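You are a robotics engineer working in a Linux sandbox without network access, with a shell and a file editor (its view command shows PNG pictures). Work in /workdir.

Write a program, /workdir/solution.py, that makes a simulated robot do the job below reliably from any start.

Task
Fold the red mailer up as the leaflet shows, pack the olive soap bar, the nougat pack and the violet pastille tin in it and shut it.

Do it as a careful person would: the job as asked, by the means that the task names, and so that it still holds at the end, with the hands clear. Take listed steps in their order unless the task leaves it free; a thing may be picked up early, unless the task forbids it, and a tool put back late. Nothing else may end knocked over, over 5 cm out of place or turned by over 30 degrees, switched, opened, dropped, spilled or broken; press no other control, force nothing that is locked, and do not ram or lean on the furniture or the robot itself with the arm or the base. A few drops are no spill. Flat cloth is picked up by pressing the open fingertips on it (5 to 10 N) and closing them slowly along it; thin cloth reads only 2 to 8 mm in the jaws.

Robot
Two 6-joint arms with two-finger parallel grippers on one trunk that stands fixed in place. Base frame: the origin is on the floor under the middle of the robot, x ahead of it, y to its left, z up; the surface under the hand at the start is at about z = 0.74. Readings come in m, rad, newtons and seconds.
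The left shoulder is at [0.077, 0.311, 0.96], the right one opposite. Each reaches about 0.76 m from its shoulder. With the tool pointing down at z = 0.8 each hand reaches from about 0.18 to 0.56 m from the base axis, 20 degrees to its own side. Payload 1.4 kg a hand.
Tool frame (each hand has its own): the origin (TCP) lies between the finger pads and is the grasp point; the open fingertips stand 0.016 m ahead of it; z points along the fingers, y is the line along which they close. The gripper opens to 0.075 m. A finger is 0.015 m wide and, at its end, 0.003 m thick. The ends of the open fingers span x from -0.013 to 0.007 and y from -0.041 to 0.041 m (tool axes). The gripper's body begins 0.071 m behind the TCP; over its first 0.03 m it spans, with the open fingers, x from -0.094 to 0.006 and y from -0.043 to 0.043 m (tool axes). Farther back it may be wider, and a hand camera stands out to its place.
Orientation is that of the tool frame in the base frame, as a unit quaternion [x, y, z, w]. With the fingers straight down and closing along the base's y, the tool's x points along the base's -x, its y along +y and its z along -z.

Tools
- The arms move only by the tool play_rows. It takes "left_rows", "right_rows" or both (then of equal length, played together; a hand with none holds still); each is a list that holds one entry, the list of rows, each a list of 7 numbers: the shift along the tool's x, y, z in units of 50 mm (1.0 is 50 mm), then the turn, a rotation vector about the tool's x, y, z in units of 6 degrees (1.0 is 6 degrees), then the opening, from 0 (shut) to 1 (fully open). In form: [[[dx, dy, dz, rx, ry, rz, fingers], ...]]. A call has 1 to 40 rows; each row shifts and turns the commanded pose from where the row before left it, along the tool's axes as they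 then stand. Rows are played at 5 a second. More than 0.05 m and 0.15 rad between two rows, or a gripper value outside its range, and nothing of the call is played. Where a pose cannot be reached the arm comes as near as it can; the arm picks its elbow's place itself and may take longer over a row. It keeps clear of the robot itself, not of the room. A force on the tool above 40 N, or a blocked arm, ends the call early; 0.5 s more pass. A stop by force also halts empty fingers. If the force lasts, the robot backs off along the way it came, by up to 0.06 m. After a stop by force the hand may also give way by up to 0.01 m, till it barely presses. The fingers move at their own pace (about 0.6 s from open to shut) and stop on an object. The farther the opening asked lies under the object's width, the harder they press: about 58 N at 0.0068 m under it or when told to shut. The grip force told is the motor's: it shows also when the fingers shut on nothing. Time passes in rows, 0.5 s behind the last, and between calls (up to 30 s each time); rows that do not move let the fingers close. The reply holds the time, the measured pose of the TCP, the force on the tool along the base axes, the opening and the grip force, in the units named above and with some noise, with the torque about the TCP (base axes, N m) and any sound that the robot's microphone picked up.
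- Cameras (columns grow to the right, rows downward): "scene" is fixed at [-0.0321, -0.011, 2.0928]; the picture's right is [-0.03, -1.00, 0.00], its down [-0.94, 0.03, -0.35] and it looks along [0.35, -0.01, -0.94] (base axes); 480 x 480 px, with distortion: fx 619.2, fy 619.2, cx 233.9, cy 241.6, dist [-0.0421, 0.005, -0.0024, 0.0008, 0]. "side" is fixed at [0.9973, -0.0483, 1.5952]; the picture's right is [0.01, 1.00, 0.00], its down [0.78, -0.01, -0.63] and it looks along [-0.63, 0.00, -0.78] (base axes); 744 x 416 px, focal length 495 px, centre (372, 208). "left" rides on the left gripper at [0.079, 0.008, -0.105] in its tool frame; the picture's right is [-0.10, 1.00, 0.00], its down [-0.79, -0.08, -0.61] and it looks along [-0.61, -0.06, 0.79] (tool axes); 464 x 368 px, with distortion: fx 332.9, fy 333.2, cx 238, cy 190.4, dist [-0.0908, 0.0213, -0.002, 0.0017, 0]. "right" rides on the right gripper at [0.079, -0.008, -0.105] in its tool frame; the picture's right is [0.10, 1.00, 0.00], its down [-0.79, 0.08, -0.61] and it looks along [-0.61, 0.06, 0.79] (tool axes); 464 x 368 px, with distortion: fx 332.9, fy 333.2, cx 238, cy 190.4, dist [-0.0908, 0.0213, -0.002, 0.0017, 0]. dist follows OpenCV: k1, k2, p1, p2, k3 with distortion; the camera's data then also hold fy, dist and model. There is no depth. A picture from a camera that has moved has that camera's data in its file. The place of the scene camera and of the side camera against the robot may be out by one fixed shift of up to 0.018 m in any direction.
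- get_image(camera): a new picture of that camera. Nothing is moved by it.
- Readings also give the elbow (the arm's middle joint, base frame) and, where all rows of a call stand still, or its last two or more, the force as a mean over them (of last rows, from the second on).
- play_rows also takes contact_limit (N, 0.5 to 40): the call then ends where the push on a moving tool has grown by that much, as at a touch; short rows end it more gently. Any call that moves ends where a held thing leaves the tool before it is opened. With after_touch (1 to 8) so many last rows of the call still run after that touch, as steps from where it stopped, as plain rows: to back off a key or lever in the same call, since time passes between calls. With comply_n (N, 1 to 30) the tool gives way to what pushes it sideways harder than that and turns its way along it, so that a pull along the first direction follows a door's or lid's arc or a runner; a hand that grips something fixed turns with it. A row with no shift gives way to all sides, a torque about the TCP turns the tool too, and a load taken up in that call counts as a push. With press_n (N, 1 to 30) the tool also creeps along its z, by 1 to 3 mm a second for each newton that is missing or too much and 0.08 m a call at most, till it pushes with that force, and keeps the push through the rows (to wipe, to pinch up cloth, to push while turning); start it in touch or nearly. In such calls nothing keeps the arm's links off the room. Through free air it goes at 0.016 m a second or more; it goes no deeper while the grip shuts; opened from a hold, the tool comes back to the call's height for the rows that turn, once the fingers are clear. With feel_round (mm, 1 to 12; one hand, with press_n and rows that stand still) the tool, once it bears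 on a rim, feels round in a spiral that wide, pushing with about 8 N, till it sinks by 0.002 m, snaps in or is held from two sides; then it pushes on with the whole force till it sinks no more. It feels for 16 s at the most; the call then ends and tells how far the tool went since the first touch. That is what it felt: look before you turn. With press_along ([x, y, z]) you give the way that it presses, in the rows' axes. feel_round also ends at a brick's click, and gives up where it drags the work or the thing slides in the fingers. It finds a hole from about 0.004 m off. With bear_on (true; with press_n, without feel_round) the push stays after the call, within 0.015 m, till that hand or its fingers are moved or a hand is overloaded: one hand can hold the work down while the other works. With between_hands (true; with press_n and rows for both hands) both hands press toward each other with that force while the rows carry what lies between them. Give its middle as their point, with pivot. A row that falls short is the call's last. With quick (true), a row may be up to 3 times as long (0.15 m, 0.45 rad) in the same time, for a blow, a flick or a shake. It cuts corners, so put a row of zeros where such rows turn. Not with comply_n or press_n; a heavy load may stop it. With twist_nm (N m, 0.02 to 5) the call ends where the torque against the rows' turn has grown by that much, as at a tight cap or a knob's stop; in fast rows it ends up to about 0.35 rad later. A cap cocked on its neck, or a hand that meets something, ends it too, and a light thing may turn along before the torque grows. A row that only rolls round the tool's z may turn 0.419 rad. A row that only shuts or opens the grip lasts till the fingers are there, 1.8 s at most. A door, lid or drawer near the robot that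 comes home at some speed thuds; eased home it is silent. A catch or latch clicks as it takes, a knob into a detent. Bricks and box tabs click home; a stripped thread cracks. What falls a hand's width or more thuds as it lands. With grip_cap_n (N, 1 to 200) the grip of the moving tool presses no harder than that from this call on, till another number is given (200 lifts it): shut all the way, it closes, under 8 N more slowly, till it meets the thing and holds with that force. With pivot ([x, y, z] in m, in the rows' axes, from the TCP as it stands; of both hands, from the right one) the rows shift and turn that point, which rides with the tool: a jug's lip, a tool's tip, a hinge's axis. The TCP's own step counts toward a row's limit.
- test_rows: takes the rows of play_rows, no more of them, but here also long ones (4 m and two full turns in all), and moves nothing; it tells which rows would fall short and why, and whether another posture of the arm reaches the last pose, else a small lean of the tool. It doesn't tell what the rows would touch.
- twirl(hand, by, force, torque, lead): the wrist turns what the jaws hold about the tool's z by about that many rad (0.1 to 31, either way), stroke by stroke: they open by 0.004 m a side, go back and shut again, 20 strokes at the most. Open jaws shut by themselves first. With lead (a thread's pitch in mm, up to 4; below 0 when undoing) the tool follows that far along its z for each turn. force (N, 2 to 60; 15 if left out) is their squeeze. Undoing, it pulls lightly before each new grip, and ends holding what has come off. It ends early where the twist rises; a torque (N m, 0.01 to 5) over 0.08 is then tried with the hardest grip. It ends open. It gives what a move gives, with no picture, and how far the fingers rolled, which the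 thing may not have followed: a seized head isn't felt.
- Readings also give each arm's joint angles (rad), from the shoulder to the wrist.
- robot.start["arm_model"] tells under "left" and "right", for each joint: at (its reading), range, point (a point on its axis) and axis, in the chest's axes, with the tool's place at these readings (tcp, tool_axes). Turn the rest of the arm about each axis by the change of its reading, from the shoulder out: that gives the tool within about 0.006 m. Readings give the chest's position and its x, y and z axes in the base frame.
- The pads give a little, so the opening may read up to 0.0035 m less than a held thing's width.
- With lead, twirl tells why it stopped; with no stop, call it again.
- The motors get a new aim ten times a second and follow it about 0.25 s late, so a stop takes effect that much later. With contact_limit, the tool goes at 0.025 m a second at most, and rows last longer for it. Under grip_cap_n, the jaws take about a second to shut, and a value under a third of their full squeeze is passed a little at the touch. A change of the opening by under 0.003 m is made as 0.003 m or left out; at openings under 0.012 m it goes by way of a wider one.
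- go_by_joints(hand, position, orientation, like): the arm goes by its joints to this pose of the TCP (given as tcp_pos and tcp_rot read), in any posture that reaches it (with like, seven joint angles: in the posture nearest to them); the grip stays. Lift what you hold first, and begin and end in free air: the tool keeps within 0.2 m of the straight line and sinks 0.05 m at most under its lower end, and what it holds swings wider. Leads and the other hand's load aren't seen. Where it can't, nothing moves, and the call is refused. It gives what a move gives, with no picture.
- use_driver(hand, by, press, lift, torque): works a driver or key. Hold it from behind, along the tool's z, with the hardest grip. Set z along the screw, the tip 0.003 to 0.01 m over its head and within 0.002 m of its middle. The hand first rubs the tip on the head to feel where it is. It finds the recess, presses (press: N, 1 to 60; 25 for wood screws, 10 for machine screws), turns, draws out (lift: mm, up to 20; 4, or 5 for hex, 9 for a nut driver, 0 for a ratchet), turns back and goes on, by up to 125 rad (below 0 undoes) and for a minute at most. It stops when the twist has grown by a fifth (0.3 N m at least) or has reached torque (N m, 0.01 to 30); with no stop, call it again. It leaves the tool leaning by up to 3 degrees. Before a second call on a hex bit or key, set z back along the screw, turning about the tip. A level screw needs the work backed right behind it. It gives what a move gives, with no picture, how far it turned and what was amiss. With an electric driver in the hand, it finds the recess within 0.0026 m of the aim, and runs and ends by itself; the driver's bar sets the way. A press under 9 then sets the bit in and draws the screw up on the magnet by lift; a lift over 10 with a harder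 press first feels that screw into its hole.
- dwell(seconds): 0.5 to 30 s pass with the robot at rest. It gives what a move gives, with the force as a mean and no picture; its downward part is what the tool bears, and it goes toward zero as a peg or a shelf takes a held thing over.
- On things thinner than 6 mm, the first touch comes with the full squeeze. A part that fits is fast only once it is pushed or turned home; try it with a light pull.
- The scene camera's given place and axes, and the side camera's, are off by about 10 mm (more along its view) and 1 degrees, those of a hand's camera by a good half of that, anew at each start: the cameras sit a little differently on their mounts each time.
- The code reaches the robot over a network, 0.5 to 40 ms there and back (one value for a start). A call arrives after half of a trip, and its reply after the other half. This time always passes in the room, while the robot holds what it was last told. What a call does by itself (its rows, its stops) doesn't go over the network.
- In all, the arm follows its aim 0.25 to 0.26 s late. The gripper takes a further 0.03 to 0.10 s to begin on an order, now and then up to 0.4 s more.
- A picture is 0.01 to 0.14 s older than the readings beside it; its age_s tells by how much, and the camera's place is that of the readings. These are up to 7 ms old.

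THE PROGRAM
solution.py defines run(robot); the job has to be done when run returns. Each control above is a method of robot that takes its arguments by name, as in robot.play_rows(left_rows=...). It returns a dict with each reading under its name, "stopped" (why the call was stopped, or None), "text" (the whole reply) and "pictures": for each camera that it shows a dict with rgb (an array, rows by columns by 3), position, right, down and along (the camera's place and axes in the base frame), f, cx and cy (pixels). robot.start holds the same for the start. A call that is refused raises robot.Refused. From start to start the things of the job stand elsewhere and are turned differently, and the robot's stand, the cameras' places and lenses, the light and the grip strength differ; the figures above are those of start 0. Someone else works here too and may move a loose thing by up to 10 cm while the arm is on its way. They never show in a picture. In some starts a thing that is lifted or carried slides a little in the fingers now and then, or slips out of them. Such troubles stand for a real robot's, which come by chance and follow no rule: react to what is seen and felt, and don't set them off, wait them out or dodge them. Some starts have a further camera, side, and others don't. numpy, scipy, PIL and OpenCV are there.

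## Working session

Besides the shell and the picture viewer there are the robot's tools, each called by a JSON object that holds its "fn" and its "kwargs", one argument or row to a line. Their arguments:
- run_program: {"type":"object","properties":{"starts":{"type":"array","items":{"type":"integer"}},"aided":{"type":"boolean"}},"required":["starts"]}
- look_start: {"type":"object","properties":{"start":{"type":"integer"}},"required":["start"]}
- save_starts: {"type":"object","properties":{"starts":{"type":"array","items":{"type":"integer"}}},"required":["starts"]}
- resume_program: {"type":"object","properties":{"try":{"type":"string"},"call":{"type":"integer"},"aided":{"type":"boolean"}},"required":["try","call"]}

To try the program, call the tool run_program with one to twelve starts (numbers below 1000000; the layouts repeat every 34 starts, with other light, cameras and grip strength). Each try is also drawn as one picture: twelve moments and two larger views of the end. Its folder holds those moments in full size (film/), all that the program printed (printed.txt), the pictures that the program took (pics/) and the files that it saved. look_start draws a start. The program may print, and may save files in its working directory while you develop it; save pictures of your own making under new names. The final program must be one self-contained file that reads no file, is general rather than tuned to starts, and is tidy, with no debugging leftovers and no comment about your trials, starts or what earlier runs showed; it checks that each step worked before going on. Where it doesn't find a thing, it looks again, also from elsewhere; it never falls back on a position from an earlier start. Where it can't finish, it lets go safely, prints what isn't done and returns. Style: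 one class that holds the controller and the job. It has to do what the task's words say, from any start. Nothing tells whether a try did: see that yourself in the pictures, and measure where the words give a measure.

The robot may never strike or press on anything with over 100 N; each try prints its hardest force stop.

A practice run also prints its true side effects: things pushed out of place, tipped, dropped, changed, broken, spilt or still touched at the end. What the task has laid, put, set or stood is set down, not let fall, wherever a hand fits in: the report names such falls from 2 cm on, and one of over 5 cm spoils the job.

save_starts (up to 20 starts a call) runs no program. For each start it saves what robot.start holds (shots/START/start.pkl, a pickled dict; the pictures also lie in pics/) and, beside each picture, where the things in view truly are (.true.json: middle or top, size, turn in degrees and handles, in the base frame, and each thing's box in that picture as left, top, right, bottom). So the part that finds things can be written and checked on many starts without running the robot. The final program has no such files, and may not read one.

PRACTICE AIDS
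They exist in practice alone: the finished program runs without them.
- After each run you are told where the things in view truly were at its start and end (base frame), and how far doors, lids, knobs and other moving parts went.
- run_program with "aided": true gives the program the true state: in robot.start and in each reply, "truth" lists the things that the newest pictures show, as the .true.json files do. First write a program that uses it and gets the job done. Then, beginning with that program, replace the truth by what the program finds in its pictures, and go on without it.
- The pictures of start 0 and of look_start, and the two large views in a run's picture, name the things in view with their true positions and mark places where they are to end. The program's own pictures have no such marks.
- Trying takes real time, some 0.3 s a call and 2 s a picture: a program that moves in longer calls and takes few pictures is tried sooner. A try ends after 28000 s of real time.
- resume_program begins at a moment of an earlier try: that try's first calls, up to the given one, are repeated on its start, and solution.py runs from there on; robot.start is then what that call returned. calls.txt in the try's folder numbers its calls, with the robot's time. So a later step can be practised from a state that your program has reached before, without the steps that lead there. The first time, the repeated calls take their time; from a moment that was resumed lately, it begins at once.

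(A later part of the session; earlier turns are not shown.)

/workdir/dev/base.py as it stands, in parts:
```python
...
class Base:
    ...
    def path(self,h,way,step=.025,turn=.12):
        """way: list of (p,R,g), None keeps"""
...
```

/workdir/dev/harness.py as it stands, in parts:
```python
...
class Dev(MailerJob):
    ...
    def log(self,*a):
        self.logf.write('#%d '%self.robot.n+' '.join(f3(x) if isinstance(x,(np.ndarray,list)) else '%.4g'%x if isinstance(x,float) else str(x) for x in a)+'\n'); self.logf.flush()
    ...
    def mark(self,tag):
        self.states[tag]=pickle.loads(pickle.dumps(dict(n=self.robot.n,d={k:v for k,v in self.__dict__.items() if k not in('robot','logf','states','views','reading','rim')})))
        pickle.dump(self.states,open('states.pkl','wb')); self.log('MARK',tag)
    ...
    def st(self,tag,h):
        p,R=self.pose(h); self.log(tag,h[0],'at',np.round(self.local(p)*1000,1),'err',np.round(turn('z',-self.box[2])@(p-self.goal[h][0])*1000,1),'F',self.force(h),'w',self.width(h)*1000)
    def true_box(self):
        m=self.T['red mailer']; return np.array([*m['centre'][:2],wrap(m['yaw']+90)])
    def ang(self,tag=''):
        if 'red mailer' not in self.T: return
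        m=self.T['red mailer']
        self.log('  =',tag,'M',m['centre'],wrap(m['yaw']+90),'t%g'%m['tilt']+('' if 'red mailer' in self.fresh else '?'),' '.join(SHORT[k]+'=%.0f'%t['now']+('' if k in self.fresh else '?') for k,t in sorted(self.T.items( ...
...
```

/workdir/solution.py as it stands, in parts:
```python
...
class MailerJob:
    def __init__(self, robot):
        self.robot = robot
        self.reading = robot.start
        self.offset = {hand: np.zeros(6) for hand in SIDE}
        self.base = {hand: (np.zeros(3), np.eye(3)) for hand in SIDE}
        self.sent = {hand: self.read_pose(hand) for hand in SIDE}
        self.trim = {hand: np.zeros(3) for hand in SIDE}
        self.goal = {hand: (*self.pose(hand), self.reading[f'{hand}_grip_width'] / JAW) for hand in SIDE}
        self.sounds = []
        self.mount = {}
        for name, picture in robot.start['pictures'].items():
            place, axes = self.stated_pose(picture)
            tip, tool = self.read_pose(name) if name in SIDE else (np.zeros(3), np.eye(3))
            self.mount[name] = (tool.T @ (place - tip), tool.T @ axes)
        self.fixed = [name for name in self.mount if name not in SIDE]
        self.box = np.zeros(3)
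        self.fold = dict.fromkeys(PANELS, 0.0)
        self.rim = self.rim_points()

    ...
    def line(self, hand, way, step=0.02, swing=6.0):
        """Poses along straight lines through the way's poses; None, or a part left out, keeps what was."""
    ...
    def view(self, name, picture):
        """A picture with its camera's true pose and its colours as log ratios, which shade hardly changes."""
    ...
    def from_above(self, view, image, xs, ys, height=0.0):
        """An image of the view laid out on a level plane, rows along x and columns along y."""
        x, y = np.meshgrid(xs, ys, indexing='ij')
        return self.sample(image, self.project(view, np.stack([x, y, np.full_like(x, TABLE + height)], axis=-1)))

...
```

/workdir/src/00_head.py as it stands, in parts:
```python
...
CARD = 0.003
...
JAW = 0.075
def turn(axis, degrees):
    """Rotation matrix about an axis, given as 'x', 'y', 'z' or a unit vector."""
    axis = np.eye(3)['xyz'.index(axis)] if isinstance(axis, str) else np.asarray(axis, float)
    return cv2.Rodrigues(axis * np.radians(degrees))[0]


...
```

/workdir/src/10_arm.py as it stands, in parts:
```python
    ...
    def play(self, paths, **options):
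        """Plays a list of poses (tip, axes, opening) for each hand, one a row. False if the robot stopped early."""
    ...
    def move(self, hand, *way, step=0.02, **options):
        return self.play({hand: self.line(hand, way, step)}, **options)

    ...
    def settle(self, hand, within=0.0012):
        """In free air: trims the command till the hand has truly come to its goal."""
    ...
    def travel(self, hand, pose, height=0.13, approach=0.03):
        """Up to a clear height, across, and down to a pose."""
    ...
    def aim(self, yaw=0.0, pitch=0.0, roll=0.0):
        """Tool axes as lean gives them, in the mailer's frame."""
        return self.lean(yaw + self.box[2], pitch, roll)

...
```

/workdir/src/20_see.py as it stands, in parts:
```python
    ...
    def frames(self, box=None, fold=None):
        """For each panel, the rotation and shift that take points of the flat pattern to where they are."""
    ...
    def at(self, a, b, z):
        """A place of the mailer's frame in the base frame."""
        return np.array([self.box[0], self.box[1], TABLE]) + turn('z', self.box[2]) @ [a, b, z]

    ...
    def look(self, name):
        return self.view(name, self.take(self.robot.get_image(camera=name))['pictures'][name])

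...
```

```bash
cd /workdir; cat dev/harness.py dev/mk.py dev/x3.py dev/fake.py tmp/d.py dev/lg dev/mont.py
```

```text
# ======================= dev harness =======================
import pickle, time, os, traceback
def f3(a): return '['+' '.join('%.4g'%(round(float(x),4)) for x in np.ravel(a))+']'
ABBR={'front wall':'front','back wall':'back','tuck flap':'flap','lid':'lid'}
for _s in SIDE:
    for _a,_b in (('front ear','front ear'),('back ear','back ear'),('outer wall','outer'),('wall top','top'),('inner wall','inner'),('lid wing','wing')): ABBR[_s+' '+_a]=_s+' '+_b
SHORT={n:(''.join(w[0] for w in n.split()).upper() if ' ' in n else n) for n in PANELS}
class Counting:
    def __init__(s,robot,job,n0): s.r=robot; s.n=n0; s.start=robot.start; s.job=job
    def __getattr__(s,k):
        f=getattr(s.r,k)
        if k=='Refused': return f
        def g(**kw):
            s.n+=1; return f(**kw)
        return g
class Dev(MailerJob):
    def __init__(self,robot,state=None):
        self.logf=open('log.txt','w'); self.T={}; self.fresh=set(); self.states={}; self.views=[]
        super().__init__(Counting(robot,self,0))
        if state:
            self.__dict__.update(state['d']); self.robot.n=state['n']
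        self.take(robot.start)
    def log(self,*a):
        self.logf.write('#%d '%self.robot.n+' '.join(f3(x) if isinstance(x,(np.ndarray,list)) else '%.4g'%x if isinstance(x,float) else str(x) for x in a)+'\n'); self.logf.flush()
    def take(self,r):
        k=len(self.sounds); super().take(r); self.fresh=set()
        for t in r.get('truth') or []:
            n=t['name'].replace('red mailer ',''); n=ABBR.get(n,n); self.T[n]=t; self.fresh.add(n)
        for s in self.sounds[k:]: self.log('   SOUND',s)
        if r.get('stopped') or 'short' in r['text'] or 'near' in r['text']: self.log('   STOP',r.get('stopped'),[l[:200] for l in r['text'].split('\n') if 'short' in l or 'stopped' in l or 'near' in l].__str__())
        return r
    def command(self,hand,tip,axes):
        j,m=self.motor_joints(hand,tip,axes)
        if m<0: self.log('   UNREACH',hand,tip,m,j)
        return super().command(hand,tip,axes)
    def look(self,name):
        v=super().look(name); self.views.append(dict(n=self.robot.n,name=name,pic={k:v[k] for k in v if k not in('light','red_green','green_blue','red','wood')},box=self.box.copy(),fold=dict(self.fold),T=dict(self.T),fresh=set(self.fresh),poses={h:(self.read_joints(h),self.pose(h),self.width(h)) for h in SIDE})); return v
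    def mark(self,tag):
        self.states[tag]=pickle.loads(pickle.dumps(dict(n=self.robot.n,d={k:v for k,v in self.__dict__.items() if k not in('robot','logf','states','views','reading','rim')})))
        pickle.dump(self.states,open('states.pkl','wb')); self.log('MARK',tag)
    def save(self): pickle.dump(self.views,open('views.pkl','wb'))
    def local(self,p): return turn('z',-self.box[2])@(p-self.at(0,0,0))
    def st(self,tag,h):
        p,R=self.pose(h); self.log(tag,h[0],'at',np.round(self.local(p)*1000,1),'err',np.round(turn('z',-self.box[2])@(p-self.goal[h][0])*1000,1),'F',self.force(h),'w',self.width(h)*1000)
    def true_box(self):
        m=self.T['red mailer']; return np.array([*m['centre'][:2],wrap(m['yaw']+90)])
    def ang(self,tag=''):
        if 'red mailer' not in self.T: return
        m=self.T['red mailer']
        self.log('  =',tag,'M',m['centre'],wrap(m['yaw']+90),'t%g'%m['tilt']+('' if 'red mailer' in self.fresh else '?'),' '.join(SHORT[k]+'=%.0f'%t['now']+('' if k in self.fresh else '?') for k,t in sorted(self.T.items()) if k in SHORT and abs(t['now'])>.9))
def run(robot):
    J=Dev(robot,STATE)
    try: experiment(J)
    except Exception: J.log(traceback.format_exc()); print(traceback.format_exc()[-600:])
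    J.save()
#!/usr/bin/env python3
# mk.py EXP [RUN TAG]  -> solution.py = src + harness + dev/EXP.py, with the state marked TAG in RUN embedded
import sys,glob,pickle,base64,os
os.chdir('/workdir')
src=''.join(open(f).read() for f in sorted(glob.glob('src/*.py')))
if sys.argv[1]!='final':
    st='None'
    if len(sys.argv)>2:
        run=sorted(glob.glob('runs/*'+sys.argv[2]+'*'))[-1]; s=pickle.load(open(run+'/states.pkl','rb'))[sys.argv[3]]
        st='pickle.loads(__import__("base64").b64decode(%r))'%base64.b64encode(pickle.dumps(s)); print('resume',os.path.basename(run),'call',s['n'])
    src+=open('dev/harness.py').read()+'STATE='+st+'\n'+open('dev/'+sys.argv[1]+'.py').read()
open('solution.py','w').write(src); compile(src,'solution.py','exec')
def lift(J,h,panel,edge,inward,R,R2,to,push,zp=-.004,g=0.):
    edge=np.array([*edge,0.]); inward=np.array([*inward,0.])
    fp=J.finger_points(g); tips=fp[fp[:,2]==0]@R.T; low=-tips[:,2].min(); d=turn('z',J.box[2])@inward; lead=(tips@d).max()
    P=lambda k,z:(J.at(*(edge+inward*(k-lead))[:2],z+low),R,g)
    J.travel(h,P(-.008,.008),height=.03 if J.goal[h][0][2]<.80 else .1); J.settle(h)
    J.move(h,P(-.008,zp),P(push,zp),step=.004); J.st('pushed',h)
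    path=[]; rv=spin_of(R.T@R2)
    for a in np.linspace(0,to,int(to/3)+1)[1:]:
        f,o=J.crease(panel,a); path.append((o+f@(edge+inward*(push-lead))+[0,0,low-CARD/2],R@spin(rv*min(1,a/40)),g))
    J.play({h:path}); J.st('lifted',h)
    return P
def experiment(J):
    J.look('scene')
    J.hold('right',0.01,-.01,J.aim(90,30)); J.st('hold','right')
    h='left'
    for roll,push in [(15,.018),(10,.018),(22,.018),(15,.012),(15,.024),(5,.018)]:
        R=J.aim(-90,0,roll); J.log(roll,push)
        P=lift(J,h,'front',(-.1172,.035),(1,0),R,R,12,push); J.ang()
        J.move(h,P(push/2,.004),P(-.012,.006),step=.006); J.box=J.true_box() if not hasattr(J,'dry') else J.box
    R=J.aim(-90,0,15); lift(J,h,'front',(-.1172,.035),(1,0),R,J.aim(-90,0,40),60,.018); J.ang(); J.look('side'); J.look('left')
# offline check: executes an experiment on an ideal kinematic robot and prints the least clearances of every call
import sys,pickle,os,numpy as np
sys.path.insert(0,'/workdir'); os.chdir('/workdir/tmp')
import solution as S
from solution import *
from scipy.spatial import cKDTree
class Fake:
    class Refused(Exception): pass
    def __init__(s,st=6):
        s.start=pickle.load(open(f'../shots/{st}/start.pkl','rb')); s.r=dict(s.start); s.r['text']=''; s.J=None
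        s.p={h:MailerJob.forward(h,np.delete(s.start[h+'_joint angles'],2))[:2] for h in SIDE}; s.g={h:1. for h in SIDE}; s.worst={}
    def cloud(s,h):
        p,R=s.p[h]; q=MailerJob.inverse(h,p,R)[0]; ch=MailerJob.forward(h,q)[2]
        P=np.vstack([MailerJob.finger_points(s.g[h])[::3],MailerJob.body_points()])@R.T+p
        A=np.vstack([np.linspace(ch[1],ch[2],8),np.linspace(ch[2],ch[3],3)])
        return np.vstack([P,A]),np.r_[np.zeros(len(P)),np.full(len(A),.038)],q
    def check(s):
        C={h:s.cloud(h) for h in SIDE}; w=s.worst
        def m(k,v): w[k]=min(w.get(k,9),v)
        m('arms',(np.linalg.norm(C['left'][0][:,None]-C['right'][0][None],axis=2)-C['left'][1][:,None]-C['right'][1][None]).min())
        for h,(P,r,q) in C.items():
            d=np.maximum(np.abs(P-[0,0,.845])-[.16,.43,.027],0); m('plat',(np.linalg.norm(d,axis=1)-r).min()); n=len(MailerJob.finger_points(0)[::3])
            m('table',(P[n:,2]-r[n:]).min()-TABLE); m('room_'+h[0],s.J.motor_joints(h,*s.p[h])[1]/10)
            for name,(ax,o) in s.J.frames().items():
                L=(P[n:]-o)@ax; ol=PANELS[name][3][:,:2].astype('f')
                near=np.abs(L[:,2])<.03
                if near.any() and s.J.fold[name]+s.J.fold.get(PANELS[name][0],0)+(s.J.fold['back'] if 'wing' in name or name=='flap' else 0)>5:
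                    dd=[np.hypot(max(0,-cv2.pointPolygonTest(ol,(float(l[0]),float(l[1])),True)),l[2]) for l in L[near]]; m('body_%s/%s'%(h[0],SHORT[name]),min(dd))
    def report(s,tag):
        print(tag,' '.join('%s=%.0f'%(k,v*1000) for k,v in s.worst.items() if v<(.012 if k.startswith('body') else .02 if k.startswith('room') else .035))); s.worst={}
    def reply(s):
        for h in SIDE:
            q=MailerJob.inverse(h,*s.p[h])[0]; s.r[h+'_joint angles']=np.insert(q,2,0); s.r[h+'_grip_width']=s.g[h]*JAW
        return dict(s.r,stopped=None)
    def play_rows(s,**kw):
        n=len((kw.get('left_rows') or kw.get('right_rows'))[0])
        for i in range(n):
            for h in SIDE:
                if h+'_rows' in kw:
                    r=np.array(kw[h+'_rows'][0][i]); p,R=s.p[h]; t=p-R@TIP+R@r[:3]*.05; R=R@spin(np.radians(6*r[3:6])); s.p[h]=(t+R@TIP,R); s.g[h]=r[6]
            if i%2==0 or i==n-1: s.check()
        return s.reply()
    def dwell(s,seconds): return s.reply()
def dry(box,fold={},steps=None):
    F=Fake(); J=Dev(F); F.J=J; J.dry=True; J.box=np.array(box,float); J.fold.update(fold); J.park(*SIDE); F.worst={}
    J.ang=J.st=lambda tag='',*a:F.report(tag); J.mark=lambda t:0; J.look=lambda n:None; J.log=lambda *a:0; J.track=lambda *a,**k:True
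    return J
import sys; sys.path.insert(0,'/workdir/dev'); import fake,solution
solution.STATE=None; J=fake.dry([.417,-.08,0]); solution.experiment(J)
#!/bin/bash
cd /workdir; for d in $(ls -d runs/$(ls runs | tail -1 | cut -c1-3)*); do [ -n "$1" ] && [[ $d != *"$1" ]] && continue; echo "== $d"; sed 's/\[0\./[./g; s/ 0\./ ./g; s/-0\./-./g; s/  */ /g' $d/log.txt; done
import sys,glob,os,cv2,numpy as np
# usage: mont.py run cols scale [patterns]
run=sorted(glob.glob('/workdir/runs/*'+sys.argv[1]+'*'))[-1] if sys.argv[1]!='-' else sorted(glob.glob('/workdir/runs/*'))[-1]
cols=int(sys.argv[2]); sc=float(sys.argv[3]); fs=[]
for p in sys.argv[4:] or ['*']:
    crop=None
    if ':' in p: p,c=p.split(':'); crop=[int(x) for x in c.split(',')]
    fs+=[(f,crop) for f in sorted(glob.glob(run+'/pics/*'+p+'*.png')) if not os.path.basename(f).startswith('000') or '000' in p]
ims=[]
for f,c in fs:
    im=cv2.imread(f)
    if c: im=im[c[1]:c[3],c[0]:c[2]]
    im=cv2.resize(im,None,fx=sc,fy=sc,interpolation=cv2.INTER_CUBIC if sc>1 else cv2.INTER_AREA)
    cv2.putText(im,os.path.basename(f)[:-4],(3,14),0,.5,(0,255,255),1); ims.append(im)
H=max(i.shape[0] for i in ims); W=max(i.shape[1] for i in ims); rows=-(-len(ims)//cols)
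out=np.zeros((rows*H,cols*W,3),'u1')
for k,i in enumerate(ims): out[k//cols*H:k//cols*H+i.shape[0],k%cols*W:k%cols*W+i.shape[1]]=i
cv2.imwrite('/workdir/tmp/m.png',out); print(run,len(ims),out.shape)
```

{"fn": "resume_program", "kwargs": {
  "try": "015_start6",
  "call": 31,
  "aided": true
}}

```text
start 6: the program ran to its end; ended at 130 s after 47 calls; force stops 0; side effects: gift mailer is still touched; picture: runs/016_start6/film.png
truly, at the start (base frame, m): red mailer middle [0.417, -0.08, 0.741], turned -90.0 degrees; olive soap bar middle [0.566, 0.16, 0.748], turned -23.0 degrees; red mailer inside top [0.421, -0.08, 0.743], turned -90.0 degrees; nougat pack middle [0.536, -0.344, 0.748], turned -64.0 degrees; violet pastille tin middle [0.382, 0.238, 0.748], turned -32.0 degrees; red mailer right front ear middle [0.333, -0.194, 0.741], turned to -0.0 degrees (shut 90.0, open 0.0); red mailer front wall middle [0.332, -0.08, 0.741], turned to 0.0 degrees (shut 90.0, open 0.0); red mailer left front ear middle [0.333, 0.034, 0.741], turned to -0.0 degrees (shut 90.0, open 0.0); red mailer right outer wall middle [0.417, -0.205, 0.741], turned to -0.0 degrees (shut 90.0, open 0.0); red mailer right wall top middle [0.417, -0.24, 0.741], turned to 0.0 degrees (shut 90.0, open 0.0); red mailer left wall top middle [0.417, 0.08, 0.741], turned to 0.0 degrees (shut 90.0, open 0.0); red mailer left inner wall middle [0.417, 0.114, 0.741], turned to 0.0 degrees (shut 90.0, open 0.0); red mailer left outer wall middle [0.417, 0.045, 0.741], turned to -0.0 degrees (shut 90.0, open 0.0); red mailer right inner wall middle [0.417, -0.274, 0.741], turned to 0.0 degrees (shut 90.0, open 0.0); red mailer right back ear middle [0.501, -0.194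, 0.741], turned to 0.0 degrees (shut 90.0, open 0.0); red mailer back wall middle [0.503, -0.08, 0.741], turned to -0.0 degrees (shut 90.0, open 0.0)
truly, at the end (base frame, m): red mailer middle [0.443, -0.073, 0.741], turned -97.0 degrees; olive soap bar middle [0.566, 0.16, 0.748], turned -23.0 degrees; red mailer inside top [0.447, -0.073, 0.743], turned -97.0 degrees; nougat pack middle [0.536, -0.344, 0.748], turned -64.0 degrees; violet pastille tin middle [0.382, 0.238, 0.748], turned -32.0 degrees; red mailer front wall middle [0.359, -0.063, 0.741], turned to 0.0 degrees (shut 90.0, open 0.0); red mailer back wall middle [0.528, -0.083, 0.741], turned to -0.0 degrees (shut 90.0, open 0.0); red mailer left front ear middle [0.373, 0.05, 0.742], turned to 0.0 degrees (shut 90.0, open 0.0); red mailer right outer wall middle [0.429, -0.197, 0.742], turned to 0.0 degrees (shut 90.0, open 0.0); red mailer right back ear middle [0.514, -0.195, 0.742], turned to 0.0 degrees (shut 90.0, open 0.0); red mailer right front ear middle [0.347, -0.176, 0.742], turned to 0.0 degrees (shut 90.0, open 0.0); red mailer left outer wall middle [0.457, 0.051, 0.742], turned to 0.0 degrees (shut 90.0, open 0.0); red mailer right wall top middle [0.425, -0.232, 0.742], turned to -0.0 degrees (shut 90.0, open 0.0); red mailer left back ear middle [0.54, 0.031, 0.742], turned to 0.0 degrees (shut 90.0, open 0.0); red mailer lid middle [0.612, -0.092, 0.741], turned to 0.0 degrees (shut 90.0, open 0.0); red mailer left wall top middle [0.461, 0.086, 0.742], turned to -0.0 degrees (shut 90.0, open 0.0)
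truly, parts that move: red mailer right front ear turns from 90 (shut) to 0 (open) degrees: -0 at the start, -0 to -0 on the way, 0 at the end; red mailer front wall turns from 90 (shut) to 0 (open) degrees: 0 at the start, 0 to 1.1 on the way, 0 at the end; red mailer left front ear turns from 90 (shut) to 0 (open) degrees: -0 at the start, -0 to -0 on the way, 0 at the end; red mailer right outer wall turns from 90 (shut) to 0 (open) degrees: -0 at the start, -0 to -0 on the way, 0 at the end; red mailer right wall top turns from 90 (shut) to 0 (open) degrees: 0 at the start, 0 to 0 on the way, -0 at the end; red mailer left wall top turns from 90 (shut) to 0 (open) degrees: 0 at the start, 0 to 0 on the way, -0 at the end; red mailer left inner wall turns from 90 (shut) to 0 (open) degrees: 0 at the start, 0 to 0 on the way, 0 at the end; red mailer left outer wall turns from 90 (shut) to 0 (open) degrees: -0 at the start, -0 to -0 on the way, 0 at the end
```

```bash
cd /workdir; dev/lg; python3 dev/mont.py - 2 1 side left
```

```text
== runs/016_start6
#35 hold r at [8.3 -9.2 5.5] err [-1.7 .8 24.5] F [-4.9 -3.1 15.3] w 0
#35 15 .018
#40 pushed l at [-114.7 35.6 1.4] err [-13.1 .6 4.7] F [-3.9 2.8 .1] w 0
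#41 lifted l at [-102.4 36.3 9.9] err [-1.8 1.3 -.6] F [.4 -.4 0] w 0
#41 = M [.423 -.078 .741] -1 t0 
#42 10 .018
#45 pushed l at [-117.2 37.8 1] err [-15.6 2.8 4.5] F [-3.9 1 2] w 0
#46 lifted l at [-115.3 39.1 3] err [-14.7 4.1 -7.3] F [-1.6 1.3 -.5] w 0
#46 = M [.426 -.077 .741] -2 t0 front=1
#47 22 .018
#52 pushed l at [-117.8 38.4 1.5] err [-16.3 3.4 4.5] F [-4.9 3 3.9] w 0
#53 lifted l at [-114 40.3 4.4] err [-13.5 5.3 -6.4] F [-2.2 -.7 -1.2] w 0
#53 = M [.43 -.076 .741] -3 t0 
#54 15 .012
#57 pushed l at [-120.5 37.2 .8] err [-12.9 2.2 4.2] F [-4.3 3.2 3.9] w 0
#58 lifted l at [-118.2 38.7 3.7] err [-11.8 3.7 -8.1] F [-1.6 -.4 -1.3] w 0
#58 = M [.431 -.075 .741] -3 t0 
#59 15 .024
#63 pushed l at [-117.3 37 1.4] err [-21.6 2 4.7] F [-6.4 2.8 .5] w 0
#64 lifted l at [-111.2 40.3 4.1] err [-16.5 5.3 -5.2] F [-4.9 3.9 -.6] w 0
#64 = M [.437 -.074 .741] -5 t0 
#65 5 .018
#68 pushed l at [-121.9 37.8 .4] err [-20.2 2.8 4.2] F [-4.7 2.7 3.9] w 0
#69 lifted l at [-117.4 38.3 2.5] err [-16.7 3.3 -7.7] F [-3.5 .9 -1.3] w 0
#69 = M [.439 -.073 .741] -5 t0 front=1
#75 pushed l at [-117.8 35 1.2] err [-16.2 -0 4.6] F [-5.1 2.4 4.4] w 0
#76 lifted l at [-78.3 33.7 38.7] err [-.5 -1.3 -3.2] F [-1.3 .9 -.7] w 0
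#76 = M [.443 -.073 .741] -7 t0 
/workdir/runs/016_start6 2 (416, 1488, 3)
```

View /workdir/tmp/m.png

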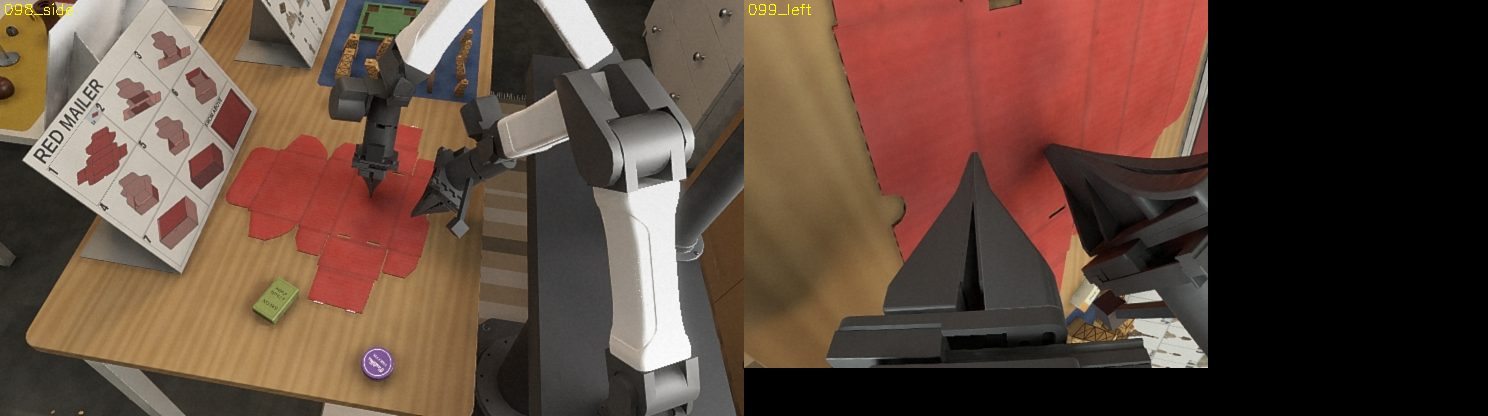

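```bash
cd /workdir
cat > tmp/lay.py <<'E'
import sys,pickle,numpy as np,cv2
sys.path.insert(0,'/workdir')
from solution import *
o=pickle.load(open('/workdir/tmp/top.pkl','rb'))
print(type(o[0]), o[0] if not isinstance(o[0],dict) else list(o[0].keys())[:30]); print(o[0,'scene'])
class R: pass
tiles=[]
for i in range(34):
    r=R(); r.start=pickle.load(open(f'/workdir/shots/{i}/start.pkl','rb')); J=MailerJob(r)
    v=J.view('scene',r.start['pictures']['scene'])
    xs=np.arange(.95,.1,-.004); ys=np.arange(.5,-.6,-.004)
    im=np.dstack([J.from_above(v,v['rgb'][...,c],xs,ys) for c in (2,1,0)]).astype('u1').copy()
    for x in (.2,.4,.6,.8): cv2.line(im,(0,int((.95-x)/.004)),(8,int((.95-x)/.004)),(0,255,255),1)
    for y in (.3,0,-.3): cv2.line(im,(int((.5-y)/.004),0),(int((.5-y)/.004),8),(0,255,255),1)
    cv2.putText(im,str(i),(10,20),0,.6,(0,255,255),2); tiles.append(im)
tiles+= [tiles[0]*0]*1
cv2.imwrite('/workdir/tmp/m.png',np.vstack([np.hstack(tiles[k*7:k*7+7]) for k in range(5)]))
E
python3 tmp/lay.py | cut -c1-600
```

```text
<class 'dict'> ['red mailer', 'olive soap bar', 'red mailer inside', 'nougat pack', 'violet pastille tin', 'red mailer right front ear', 'red mailer front wall', 'red mailer right outer wall', 'red mailer right wall top', 'red mailer right inner wall', 'red mailer right back ear', 'red mailer back wall', 'red mailer left front ear', 'red mailer left outer wall', 'red mailer left wall top', 'red mailer left back ear']
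(array([-0.04260668, -0.03045084,  2.09661565]), array([[-0.04489597, -0.93037207,  0.36385735],
       [-0.99898768,  0.04078335, -0.01898226],
       [ 0.00282125, -0.36434123, -0.93126124]]), np.float64(0.08464967390601083), np.int64(295))
```

View /workdir/tmp/m.png

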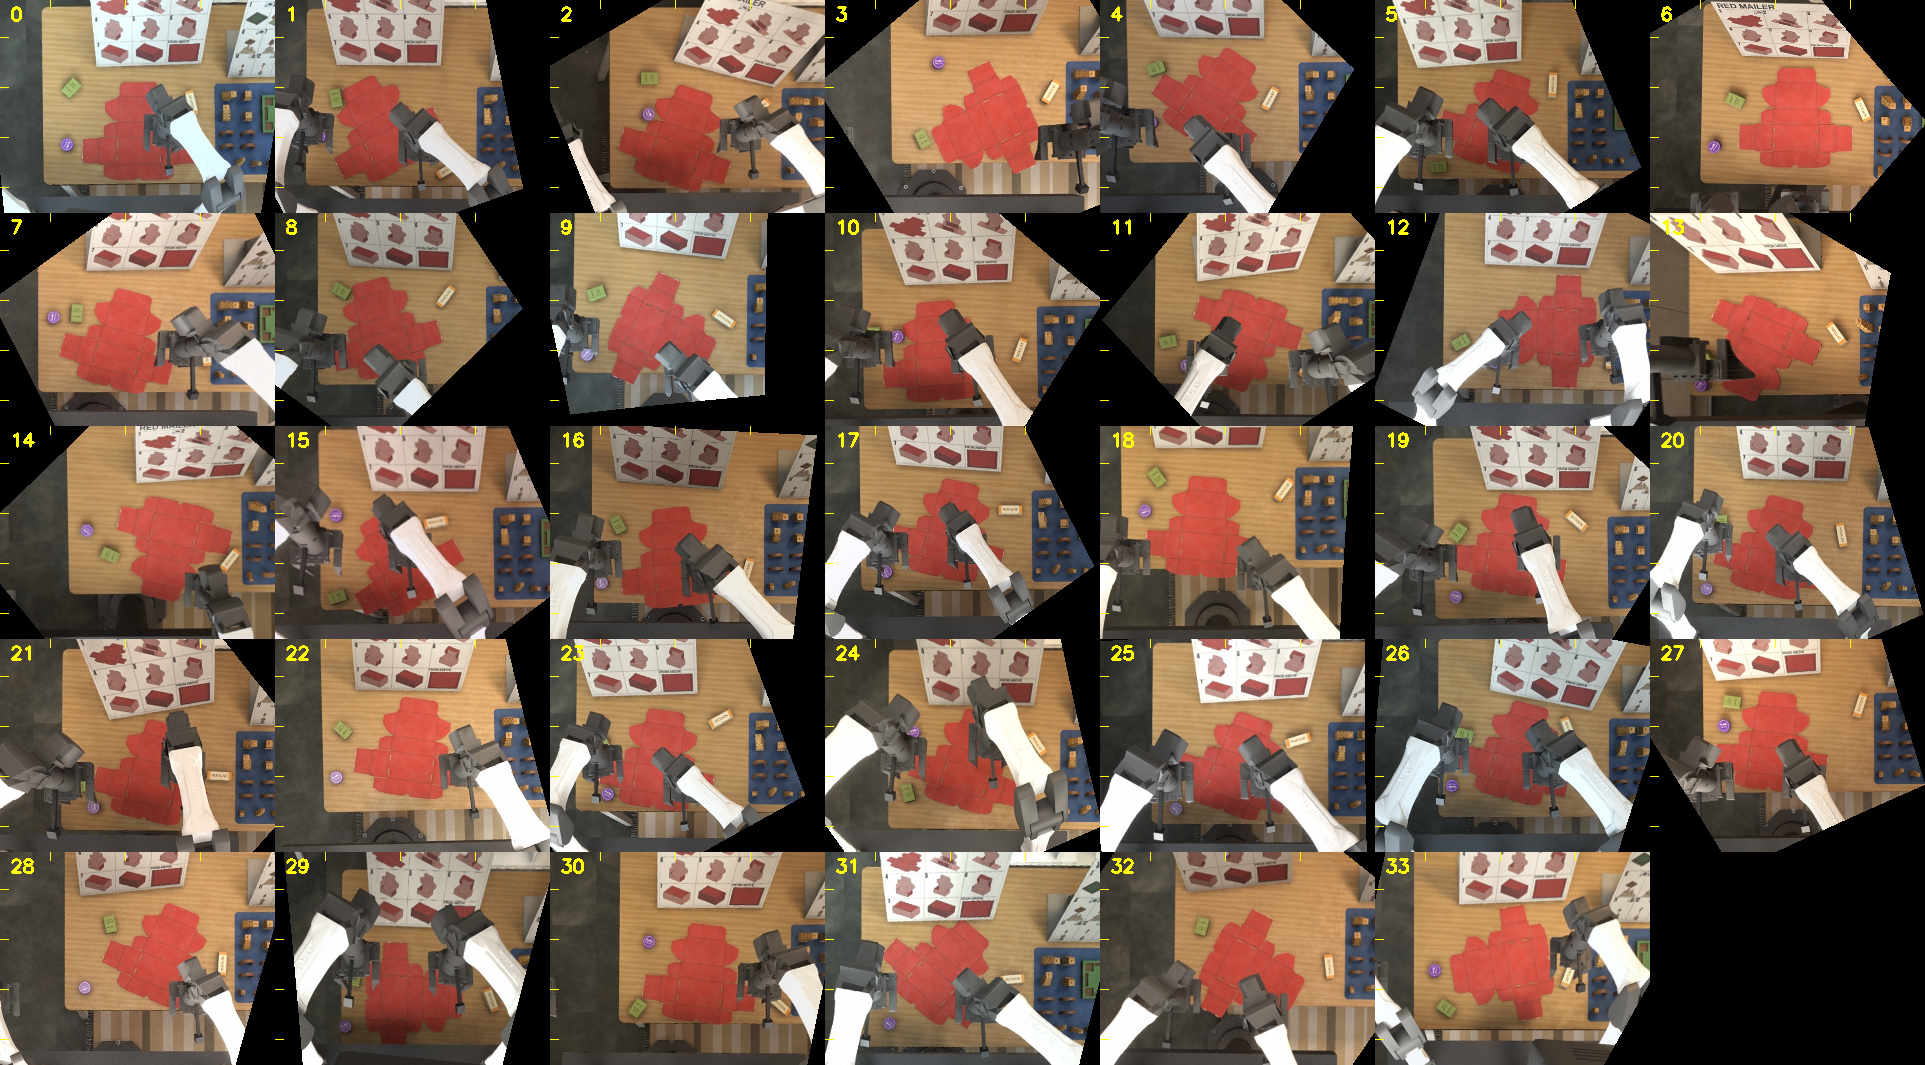

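```bash
cd /workdir; cat > src/40_fold.py <<'E'

    # ------------------------------------------------------------------ strokes

    def crease(self, panel, angle):
        """A panel's rotation and shift, as frames gives them, were it folded to this angle."""
        return self.frames(fold={**self.fold, panel: angle})[panel]

    def stroke(self, panel, edge, inward, keys):
        """Poses in which the pad of the outer finger takes a panel round by a point of its edge.

        Each key gives: the panel's angle, how far the fingertip reaches past the edge, how far the command lies
        beyond the edge in the way inward, the jaws' opening, and the tool's yaw, pitch and roll."""
        keys = np.array(keys, float)
        edge, inward = np.array([*edge, 0.0]), np.array([*inward, 0.0])
        frame, _ = self.crease(panel, keys[0, 0])
        outer = -np.sign(self.aim(*keys[0, 4:])[:, 1] @ frame @ (inward + [0, 0, 1]))
        path = []
        for key, following in zip(keys, keys[1:]):
            count = int(np.ceil((np.abs(following - key) / [3.5, 0.004, 0.004, 0.15, 6, 6, 6]).max()))
            for angle, bite, preload, opening, *lean in np.linspace(key, following, max(count, 1) + 1)[1:]:
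                frame, origin = self.crease(panel, angle)
                axes = self.aim(*lean)
                reach = bite * axes[:, 2]
                reach -= max(0.0, reach @ frame[:, 2] + CARD / 2) * frame[:, 2]
                finger = origin + frame @ (edge + preload * inward) + reach
                path.append((finger - outer * opening * JAW / 2 * axes[:, 1], axes, opening))
        return path

    def pin(self, hand, a, b, axes, opening=0.8, depth=0.022):
        """Presses the fingertips on the card; the arm's give makes that about ten newtons."""
        self.travel(hand, (self.at(a, b, 0.015), axes, opening))
        self.settle(hand, 0.003)
        self.move(hand, (self.at(a, b, CARD - depth),), step=0.006)
E
cat > dev/x4.py <<'E'
def sync(J):
    if not hasattr(J,'dry'): J.box=J.true_box()
def experiment(J):
    J.look('scene')
    J.pin('right',0.015,-.02,J.aim(90,30),0.5); J.st('hold','right')
    h='left'; E=((-.1172,.035),(1,0)); L=(-90,10,30)
    down=J.stroke('front',*E,[(0,-.01,-.014,1,*L),(0,-.008,-.014,1,*L)])[-1]
    J.travel(h,down); J.settle(h); J.st('down',h)
    K=[(0,-.008,-.014,1,*L),(0,.006,-.012,1,*L),(0,.006,.014,1,*L),(15,.004,.014,1,*L),(30,.006,.010,1,*L),(45,.012,.004,.7,*L),(60,.025,0,.3,*L),(60,.025,0,0,*L)]
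    for i in range(len(K)-1):
        J.play({h:J.stroke('front',*E,K[i:i+2])}); J.st('k%d'%(i+1),h); J.ang()
        if i in(4,6): J.look('side'); J.look('left')
    J.mark('pinched')
E
python3 dev/mk.py x4 015_start6 cal && python3 tmp/d.py
```

```text
resume 015_start6 call 31
hold table=35 room_l=20 room_r=20
down table=35 room_l=20
k1 table=35
 
k2 arms=20 table=35
 
k3 arms=15 table=35
 
k4 arms=12 table=35
 
k5 arms=15 table=35
 
k6 arms=25 table=35
 
k7 table=35
 
```

```bash
cd /workdir; python3 - <<'E'
s=open('dev/x4.py').read()
s=s.replace(",1,*L",",.45,*L").replace(",.7,*L",",.4,*L").replace("L=(-90,10,30)","L=(-90,15,30)").replace("J.aim(90,30),0.5","J.aim(90,30),0.6")
open('dev/x4.py','w').write(s)
E
python3 dev/mk.py x4 015_start6 cal && python3 tmp/d.py | grep -v '^ *$'
```

```text
resume 015_start6 call 31
hold table=35 room_l=20 room_r=20
down plat=26 table=35 room_l=20
k1 plat=28 table=35
k2 plat=34 table=35
k3 table=35
k4 table=35
k5 table=35
k6 arms=35 table=35
k7 table=35
```

{"fn": "resume_program", "kwargs": {
  "try": "015_start6",
  "call": 31,
  "aided": true
}}

```text
start 6: the program ran to its end; ended at 84 s after 19 calls; force stops 0; side effects: gift mailer is still touched; picture: runs/017_start6/film.png
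truly, at the start (base frame, m): red mailer middle [0.417, -0.08, 0.741], turned -90.0 degrees; olive soap bar middle [0.566, 0.16, 0.748], turned -23.0 degrees; red mailer inside top [0.421, -0.08, 0.743], turned -90.0 degrees; nougat pack middle [0.536, -0.344, 0.748], turned -64.0 degrees; violet pastille tin middle [0.382, 0.238, 0.748], turned -32.0 degrees; red mailer right front ear middle [0.333, -0.194, 0.741], turned to -0.0 degrees (shut 90.0, open 0.0); red mailer front wall middle [0.332, -0.08, 0.741], turned to 0.0 degrees (shut 90.0, open 0.0); red mailer left front ear middle [0.333, 0.034, 0.741], turned to -0.0 degrees (shut 90.0, open 0.0); red mailer right outer wall middle [0.417, -0.205, 0.741], turned to -0.0 degrees (shut 90.0, open 0.0); red mailer right wall top middle [0.417, -0.24, 0.741], turned to 0.0 degrees (shut 90.0, open 0.0); red mailer left wall top middle [0.417, 0.08, 0.741], turned to 0.0 degrees (shut 90.0, open 0.0); red mailer left inner wall middle [0.417, 0.114, 0.741], turned to 0.0 degrees (shut 90.0, open 0.0); red mailer left outer wall middle [0.417, 0.045, 0.741], turned to -0.0 degrees (shut 90.0, open 0.0); red mailer right inner wall middle [0.417, -0.274, 0.741], turned to 0.0 degrees (shut 90.0, open 0.0); red mailer right back ear middle [0.501, -0.194, 0.741], turned to 0.0 degrees (shut 90.0, open 0.0); red mailer back wall middle [0.503, -0.08, 0.741], turned to -0.0 degrees (shut 90.0, open 0.0)
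truly, at the end (base frame, m): red mailer middle [0.417, -0.08, 0.741], turned -90.0 degrees; olive soap bar middle [0.566, 0.16, 0.748], turned -23.0 degrees; red mailer inside top [0.421, -0.08, 0.743], turned -90.0 degrees; nougat pack middle [0.536, -0.344, 0.748], turned -64.0 degrees; violet pastille tin middle [0.382, 0.238, 0.748], turned -32.0 degrees; red mailer front wall middle [0.332, -0.08, 0.742], turned to 0.0 degrees (shut 90.0, open 0.0); red mailer back wall middle [0.503, -0.08, 0.741], turned to 0.0 degrees (shut 90.0, open 0.0); red mailer left front ear middle [0.333, 0.034, 0.742], turned to 0.0 degrees (shut 90.0, open 0.0); red mailer right outer wall middle [0.417, -0.205, 0.741], turned to 0.0 degrees (shut 90.0, open 0.0); red mailer right back ear middle [0.501, -0.194, 0.741], turned to 0.0 degrees (shut 90.0, open 0.0); red mailer left outer wall middle [0.417, 0.045, 0.742], turned to 0.0 degrees (shut 90.0, open 0.0); red mailer right front ear middle [0.333, -0.193, 0.742], turned to 0.0 degrees (shut 90.0, open 0.0); red mailer right wall top middle [0.417, -0.24, 0.742], turned to -0.0 degrees (shut 90.0, open 0.0); red mailer left wall top middle [0.417, 0.08, 0.742], turned to -0.0 degrees (shut 90.0, open 0.0); red mailer lid middle [0.587, -0.08, 0.741], turned to -0.0 degrees (shut 90.0, open 0.0); red mailer left back ear middle [0.502, 0.034, 0.742], turned to 0.0 degrees (shut 90.0, open 0.0)
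truly, parts that move: red mailer right front ear turns from 90 (shut) to 0 (open) degrees: -0 at the start, -0 to -0 on the way, 0 at the end; red mailer front wall turns from 90 (shut) to 0 (open) degrees: 0 at the start, 0 to 0 on the way, 0 at the end; red mailer left front ear turns from 90 (shut) to 0 (open) degrees: -0 at the start, -0 to -0 on the way, 0 at the end; red mailer right outer wall turns from 90 (shut) to 0 (open) degrees: -0 at the start, -0 to -0 on the way, 0 at the end; red mailer right wall top turns from 90 (shut) to 0 (open) degrees: 0 at the start, 0 to 0 on the way, -0 at the end; red mailer left wall top turns from 90 (shut) to 0 (open) degrees: 0 at the start, 0 to 0 on the way, -0 at the end; red mailer left inner wall turns from 90 (shut) to 0 (open) degrees: 0 at the start, 0 to 0 on the way, 0 at the end; red mailer left outer wall turns from 90 (shut) to 0 (open) degrees: -0 at the start, -0 to -0 on the way, 0 at the end
```

```bash
cd /workdir; dev/lg; python3 dev/mont.py - 2 1 side:150,20,600,388 left
```

```text
== runs/017_start6
#35 hold r at [13.9 -19.6 5.5] err [-1.1 .4 24.5] F [-5.3 -2.4 14.7] w 43.7
#39 down l at [-120.6 38.3 12] err [-0 -.7 3.8] F [-4.5 2.4 11.1] w 34
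#40 k1 l at [-119.5 39.6 10.9] err [-8 3.7 6.3] F [-9.7 7.3 15.5] w 34
#40 = M [.417 -.08 .741] 0 t0 
#41 k2 l at [-116.9 40.6 9.5] err [-31.3 4.7 4.8] F [-15.2 6.4 20.6] w 34.5
#41 = M [.417 -.08 .741] 0 t0 
#42 k3 l at [-116.4 40.7 10.1] err [-31.5 4.4 -8.9] F [-11.2 2.9 12.1] w 34.5
#42 = M [.417 -.08 .741] 0 t0 
#43 k4 l at [-84.8 40.1 20.8] err [-2.3 4.3 -10.4] F [-2 1.5 1.3] w 34
#43 = M [.417 -.08 .741] 0 t0 
#44 k5 l at [-77.9 38.5 26.3] err [-1.1 4.2 -14.3] F [-.8 .5 -1] w 31
#44 = M [.417 -.08 .741] 0 t0 
#47 k6 l at [-64.4 32.1 31.1] err [.6 1.3 -8.7] F [-.8 1.3 1.3] w 24
#47 = M [.417 -.08 .741] 0 t0 
#48 k7 l at [-72 30.8 25.3] err [2.7 1.4 -9.1] F [-.1 .1 .1] w 0
#48 = M [.417 -.08 .741] 0 t0 
#50 MARK pinched
/workdir/runs/017_start6 4 (736, 928, 3)
```

```bash
cd /workdir; python3 - <<'E'
s=open('src/40_fold.py').read()
s=s.replace("reach -= max(0.0, reach @ frame[:, 2] + CARD / 2) * frame[:, 2]","reach -= (bite > 0) * max(0.0, reach @ frame[:, 2] + CARD / 2) * frame[:, 2]")
open('src/40_fold.py','w').write(s)
s=open('dev/x4.py').read()
s=s.replace("(0,-.008,-.014,.45,*L)","(0,-.009,-.008,.45,*L)")
open('dev/x4.py','w').write(s)
E
python3 dev/mk.py x4 015_start6 cal
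```

```text
resume 015_start6 call 31
```

{"fn": "resume_program", "kwargs": {
  "try": "015_start6",
  "call": 31,
  "aided": true
}}

```text
start 6: the program ran to its end; ended at 84 s after 19 calls; force stops 0; side effects: gift mailer is still touched; picture: runs/018_start6/film.png
truly, at the start (base frame, m): red mailer middle [0.417, -0.08, 0.741], turned -90.0 degrees; olive soap bar middle [0.566, 0.16, 0.748], turned -23.0 degrees; red mailer inside top [0.421, -0.08, 0.743], turned -90.0 degrees; nougat pack middle [0.536, -0.344, 0.748], turned -64.0 degrees; violet pastille tin middle [0.382, 0.238, 0.748], turned -32.0 degrees; red mailer right front ear middle [0.333, -0.194, 0.741], turned to -0.0 degrees (shut 90.0, open 0.0); red mailer front wall middle [0.332, -0.08, 0.741], turned to 0.0 degrees (shut 90.0, open 0.0); red mailer left front ear middle [0.333, 0.034, 0.741], turned to -0.0 degrees (shut 90.0, open 0.0); red mailer right outer wall middle [0.417, -0.205, 0.741], turned to -0.0 degrees (shut 90.0, open 0.0); red mailer right wall top middle [0.417, -0.24, 0.741], turned to 0.0 degrees (shut 90.0, open 0.0); red mailer left wall top middle [0.417, 0.08, 0.741], turned to 0.0 degrees (shut 90.0, open 0.0); red mailer left inner wall middle [0.417, 0.114, 0.741], turned to 0.0 degrees (shut 90.0, open 0.0); red mailer left outer wall middle [0.417, 0.045, 0.741], turned to -0.0 degrees (shut 90.0, open 0.0); red mailer right inner wall middle [0.417, -0.274, 0.741], turned to 0.0 degrees (shut 90.0, open 0.0); red mailer right back ear middle [0.501, -0.194, 0.741], turned to 0.0 degrees (shut 90.0, open 0.0); red mailer back wall middle [0.503, -0.08, 0.741], turned to -0.0 degrees (shut 90.0, open 0.0)
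truly, at the end (base frame, m): red mailer middle [0.425, -0.077, 0.741], turned -91.0 degrees; olive soap bar middle [0.566, 0.16, 0.748], turned -23.0 degrees; red mailer inside top [0.429, -0.077, 0.743], turned -91.0 degrees; nougat pack middle [0.536, -0.344, 0.748], turned -64.0 degrees; violet pastille tin middle [0.382, 0.238, 0.748], turned -32.0 degrees; red mailer front wall middle [0.34, -0.075, 0.742], turned to 0.0 degrees (shut 90.0, open 0.0); red mailer back wall middle [0.511, -0.079, 0.741], turned to -0.0 degrees (shut 90.0, open 0.0); red mailer right outer wall middle [0.422, -0.202, 0.742], turned to 0.0 degrees (shut 90.0, open 0.0); red mailer left front ear middle [0.344, 0.039, 0.742], turned to 0.0 degrees (shut 90.0, open 0.0); red mailer right back ear middle [0.507, -0.193, 0.742], turned to 0.0 degrees (shut 90.0, open 0.0); red mailer right front ear middle [0.338, -0.189, 0.742], turned to 0.0 degrees (shut 90.0, open 0.0); red mailer right wall top middle [0.421, -0.237, 0.742], turned to -0.0 degrees (shut 90.0, open 0.0); red mailer left outer wall middle [0.428, 0.048, 0.742], turned to 0.0 degrees (shut 90.0, open 0.0); red mailer left back ear middle [0.512, 0.034, 0.742], turned to 0.0 degrees (shut 90.0, open 0.0); red mailer lid middle [0.595, -0.081, 0.741], turned to 0.0 degrees (shut 90.0, open 0.0); red mailer right inner wall middle [0.421, -0.271, 0.742], turned to -0.0 degrees (shut 90.0, open 0.0)
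truly, parts that move: red mailer right front ear turns from 90 (shut) to 0 (open) degrees: -0 at the start, -0 to -0 on the way, 0 at the end; red mailer front wall turns from 90 (shut) to 0 (open) degrees: 0 at the start, 0 to 0 on the way, 0 at the end; red mailer left front ear turns from 90 (shut) to 0 (open) degrees: -0 at the start, -0 to -0 on the way, 0 at the end; red mailer right outer wall turns from 90 (shut) to 0 (open) degrees: -0 at the start, -0 to -0 on the way, 0 at the end; red mailer right wall top turns from 90 (shut) to 0 (open) degrees: 0 at the start, 0 to 0 on the way, -0 at the end; red mailer left wall top turns from 90 (shut) to 0 (open) degrees: 0 at the start, 0 to 0 on the way, -0 at the end; red mailer left inner wall turns from 90 (shut) to 0 (open) degrees: 0 at the start, 0 to 0 on the way, 0 at the end; red mailer left outer wall turns from 90 (shut) to 0 (open) degrees: -0 at the start, -0 to -0 on the way, 0 at the end
```

```bash
cd /workdir; dev/lg; python3 dev/mont.py - 2 1 side:150,20,600,388 left
```

```text
== runs/018_start6
#35 hold r at [13.9 -19.6 5.5] err [-1.1 .4 24.5] F [-5.3 -2.4 14.7] w 43.7
#39 down l at [-113.8 38.3 18.4] err [1.3 -.9 1.3] F [-1.2 .8 -1.6] w 34.3
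#40 k1 l at [-113.1 34.4 12.4] err [-1.5 -1.4 7.8] F [.4 -.4 -.3] w 34
#40 = M [.417 -.08 .741] 0 t0 
#41 k2 l at [-92.5 30.6 11.9] err [-6.9 -5.2 7.3] F [-3.8 2.1 2.1] w 34.3
#41 = M [.425 -.077 .741] -1 t0 
#42 k3 l at [-88.8 33.6 17.6] err [-3.9 -2.7 -1.4] F [-.6 -.2 -.9] w 34.3
#42 = M [.425 -.077 .741] -1 t0 
#43 k4 l at [-84.1 33.9 31.3] err [-1.6 -1.9 .1] F [1.1 -1.3 -.1] w 34.3
#43 = M [.425 -.077 .741] -1 t0 
#44 k5 l at [-77.1 32.1 41.7] err [-.2 -2.1 1.1] F [-.8 0 -1] w 31.2
#44 = M [.425 -.077 .741] -1 t0 
#47 k6 l at [-63.4 27.2 46.4] err [1.5 -3.7 6.6] F [-1.3 2.1 .2] w 22.2
#47 = M [.425 -.077 .741] -1 t0 
#48 k7 l at [-71.9 26.3 41.8] err [2.8 -3.1 7.4] F [1.3 .4 1] w 0
#48 = M [.425 -.077 .741] -1 t0 
#50 MARK pinched
/workdir/runs/018_start6 4 (736, 928, 3)
```

```bash
cd /workdir
python3 - <<'E'
s=open('src/40_fold.py').read()
s=s.replace("reach -= (bite > 0) * max(0.0, reach @ frame[:, 2] + CARD / 2) * frame[:, 2]","reach -= (angle > 30) * max(0.0, reach @ frame[:, 2] + CARD / 2) * frame[:, 2]")
open('src/40_fold.py','w').write(s)
E
cat > dev/x4.py <<'E'
def sync(J):
    if not hasattr(J,'dry'): J.box=J.true_box()
def lift(J,h,o,panel,E,L,push,counter,to,g=.45):
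    down=J.stroke(panel,*E,[(0,-.01,-.014,g,*L),(0,-.009,-.008,g,*L)])[-1]
    J.travel(h,down,height=.02 if J.goal[h][0][2]<.8 else .1); J.settle(h)
    J.play({h:J.stroke(panel,*E,[(0,-.009,-.008,g,*L),(0,.013,-.012,g,*L)])})
    p=J.stroke(panel,*E,[(0,.013,-.012,g,*L),(0,.011,push,g,*L)])
    t,R,w=J.goal[o]; d=turn('z',J.box[2])@[*E[1],0]
    J.play({h:p,o:[(t-d*counter*max(0,2*(i+1)/len(p)-1),R,w) for i in range(len(p))]}); J.st('pushed',h); J.st('   ',o); J.ang()
    J.play({h:J.stroke(panel,*E,[(0,.011,push,g,*L),(0,.002,push,g,*L),(to,0,push,g,*L)])}); J.st('lifted',h); J.ang()
    return (t,R,w)
def experiment(J):
    J.look('scene')
    J.pin('right',0.015,-.0,J.aim(90,30),0.6,depth=.028); J.st('hold','right')
    h='left'; E=((-.1172,.025),(1,0))
    for roll,push,counter in[(12,.022,.015),(25,.022,.015),(12,.03,.02),(25,.03,.02),(12,.016,.012),(35,.022,.015)]:
        L=(-90,10,roll); J.log(L,push,counter)
        back=lift(J,h,'right','front',E,L,push,counter,14)
        p=J.stroke('front',*E,[(14,0,push,.45,*L),(3,0,push/2,.45,*L),(0,-.005,-.012,.45,*L)])
        J.play({h:p,'right':J.line('right',[back],step=counter/len(p)*1.2)}); sync(J)
E
python3 dev/mk.py x4 015_start6 cal && python3 tmp/d.py | grep -v '^ *$' | sort | uniq | head -20
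```

```text
resume 015_start6 call 31
hold table=29 room_l=20 room_r=20
lifted arms=13 table=28
lifted arms=18 table=28
lifted arms=26 table=28
lifted arms=3 table=28
lifted arms=30 table=28
lifted arms=9 table=28
pushed arms=14 table=28
pushed arms=17 table=28
pushed arms=22 plat=15 table=28
pushed arms=3 table=28
pushed arms=5 table=28
pushed arms=8 table=28 room_l=20
```

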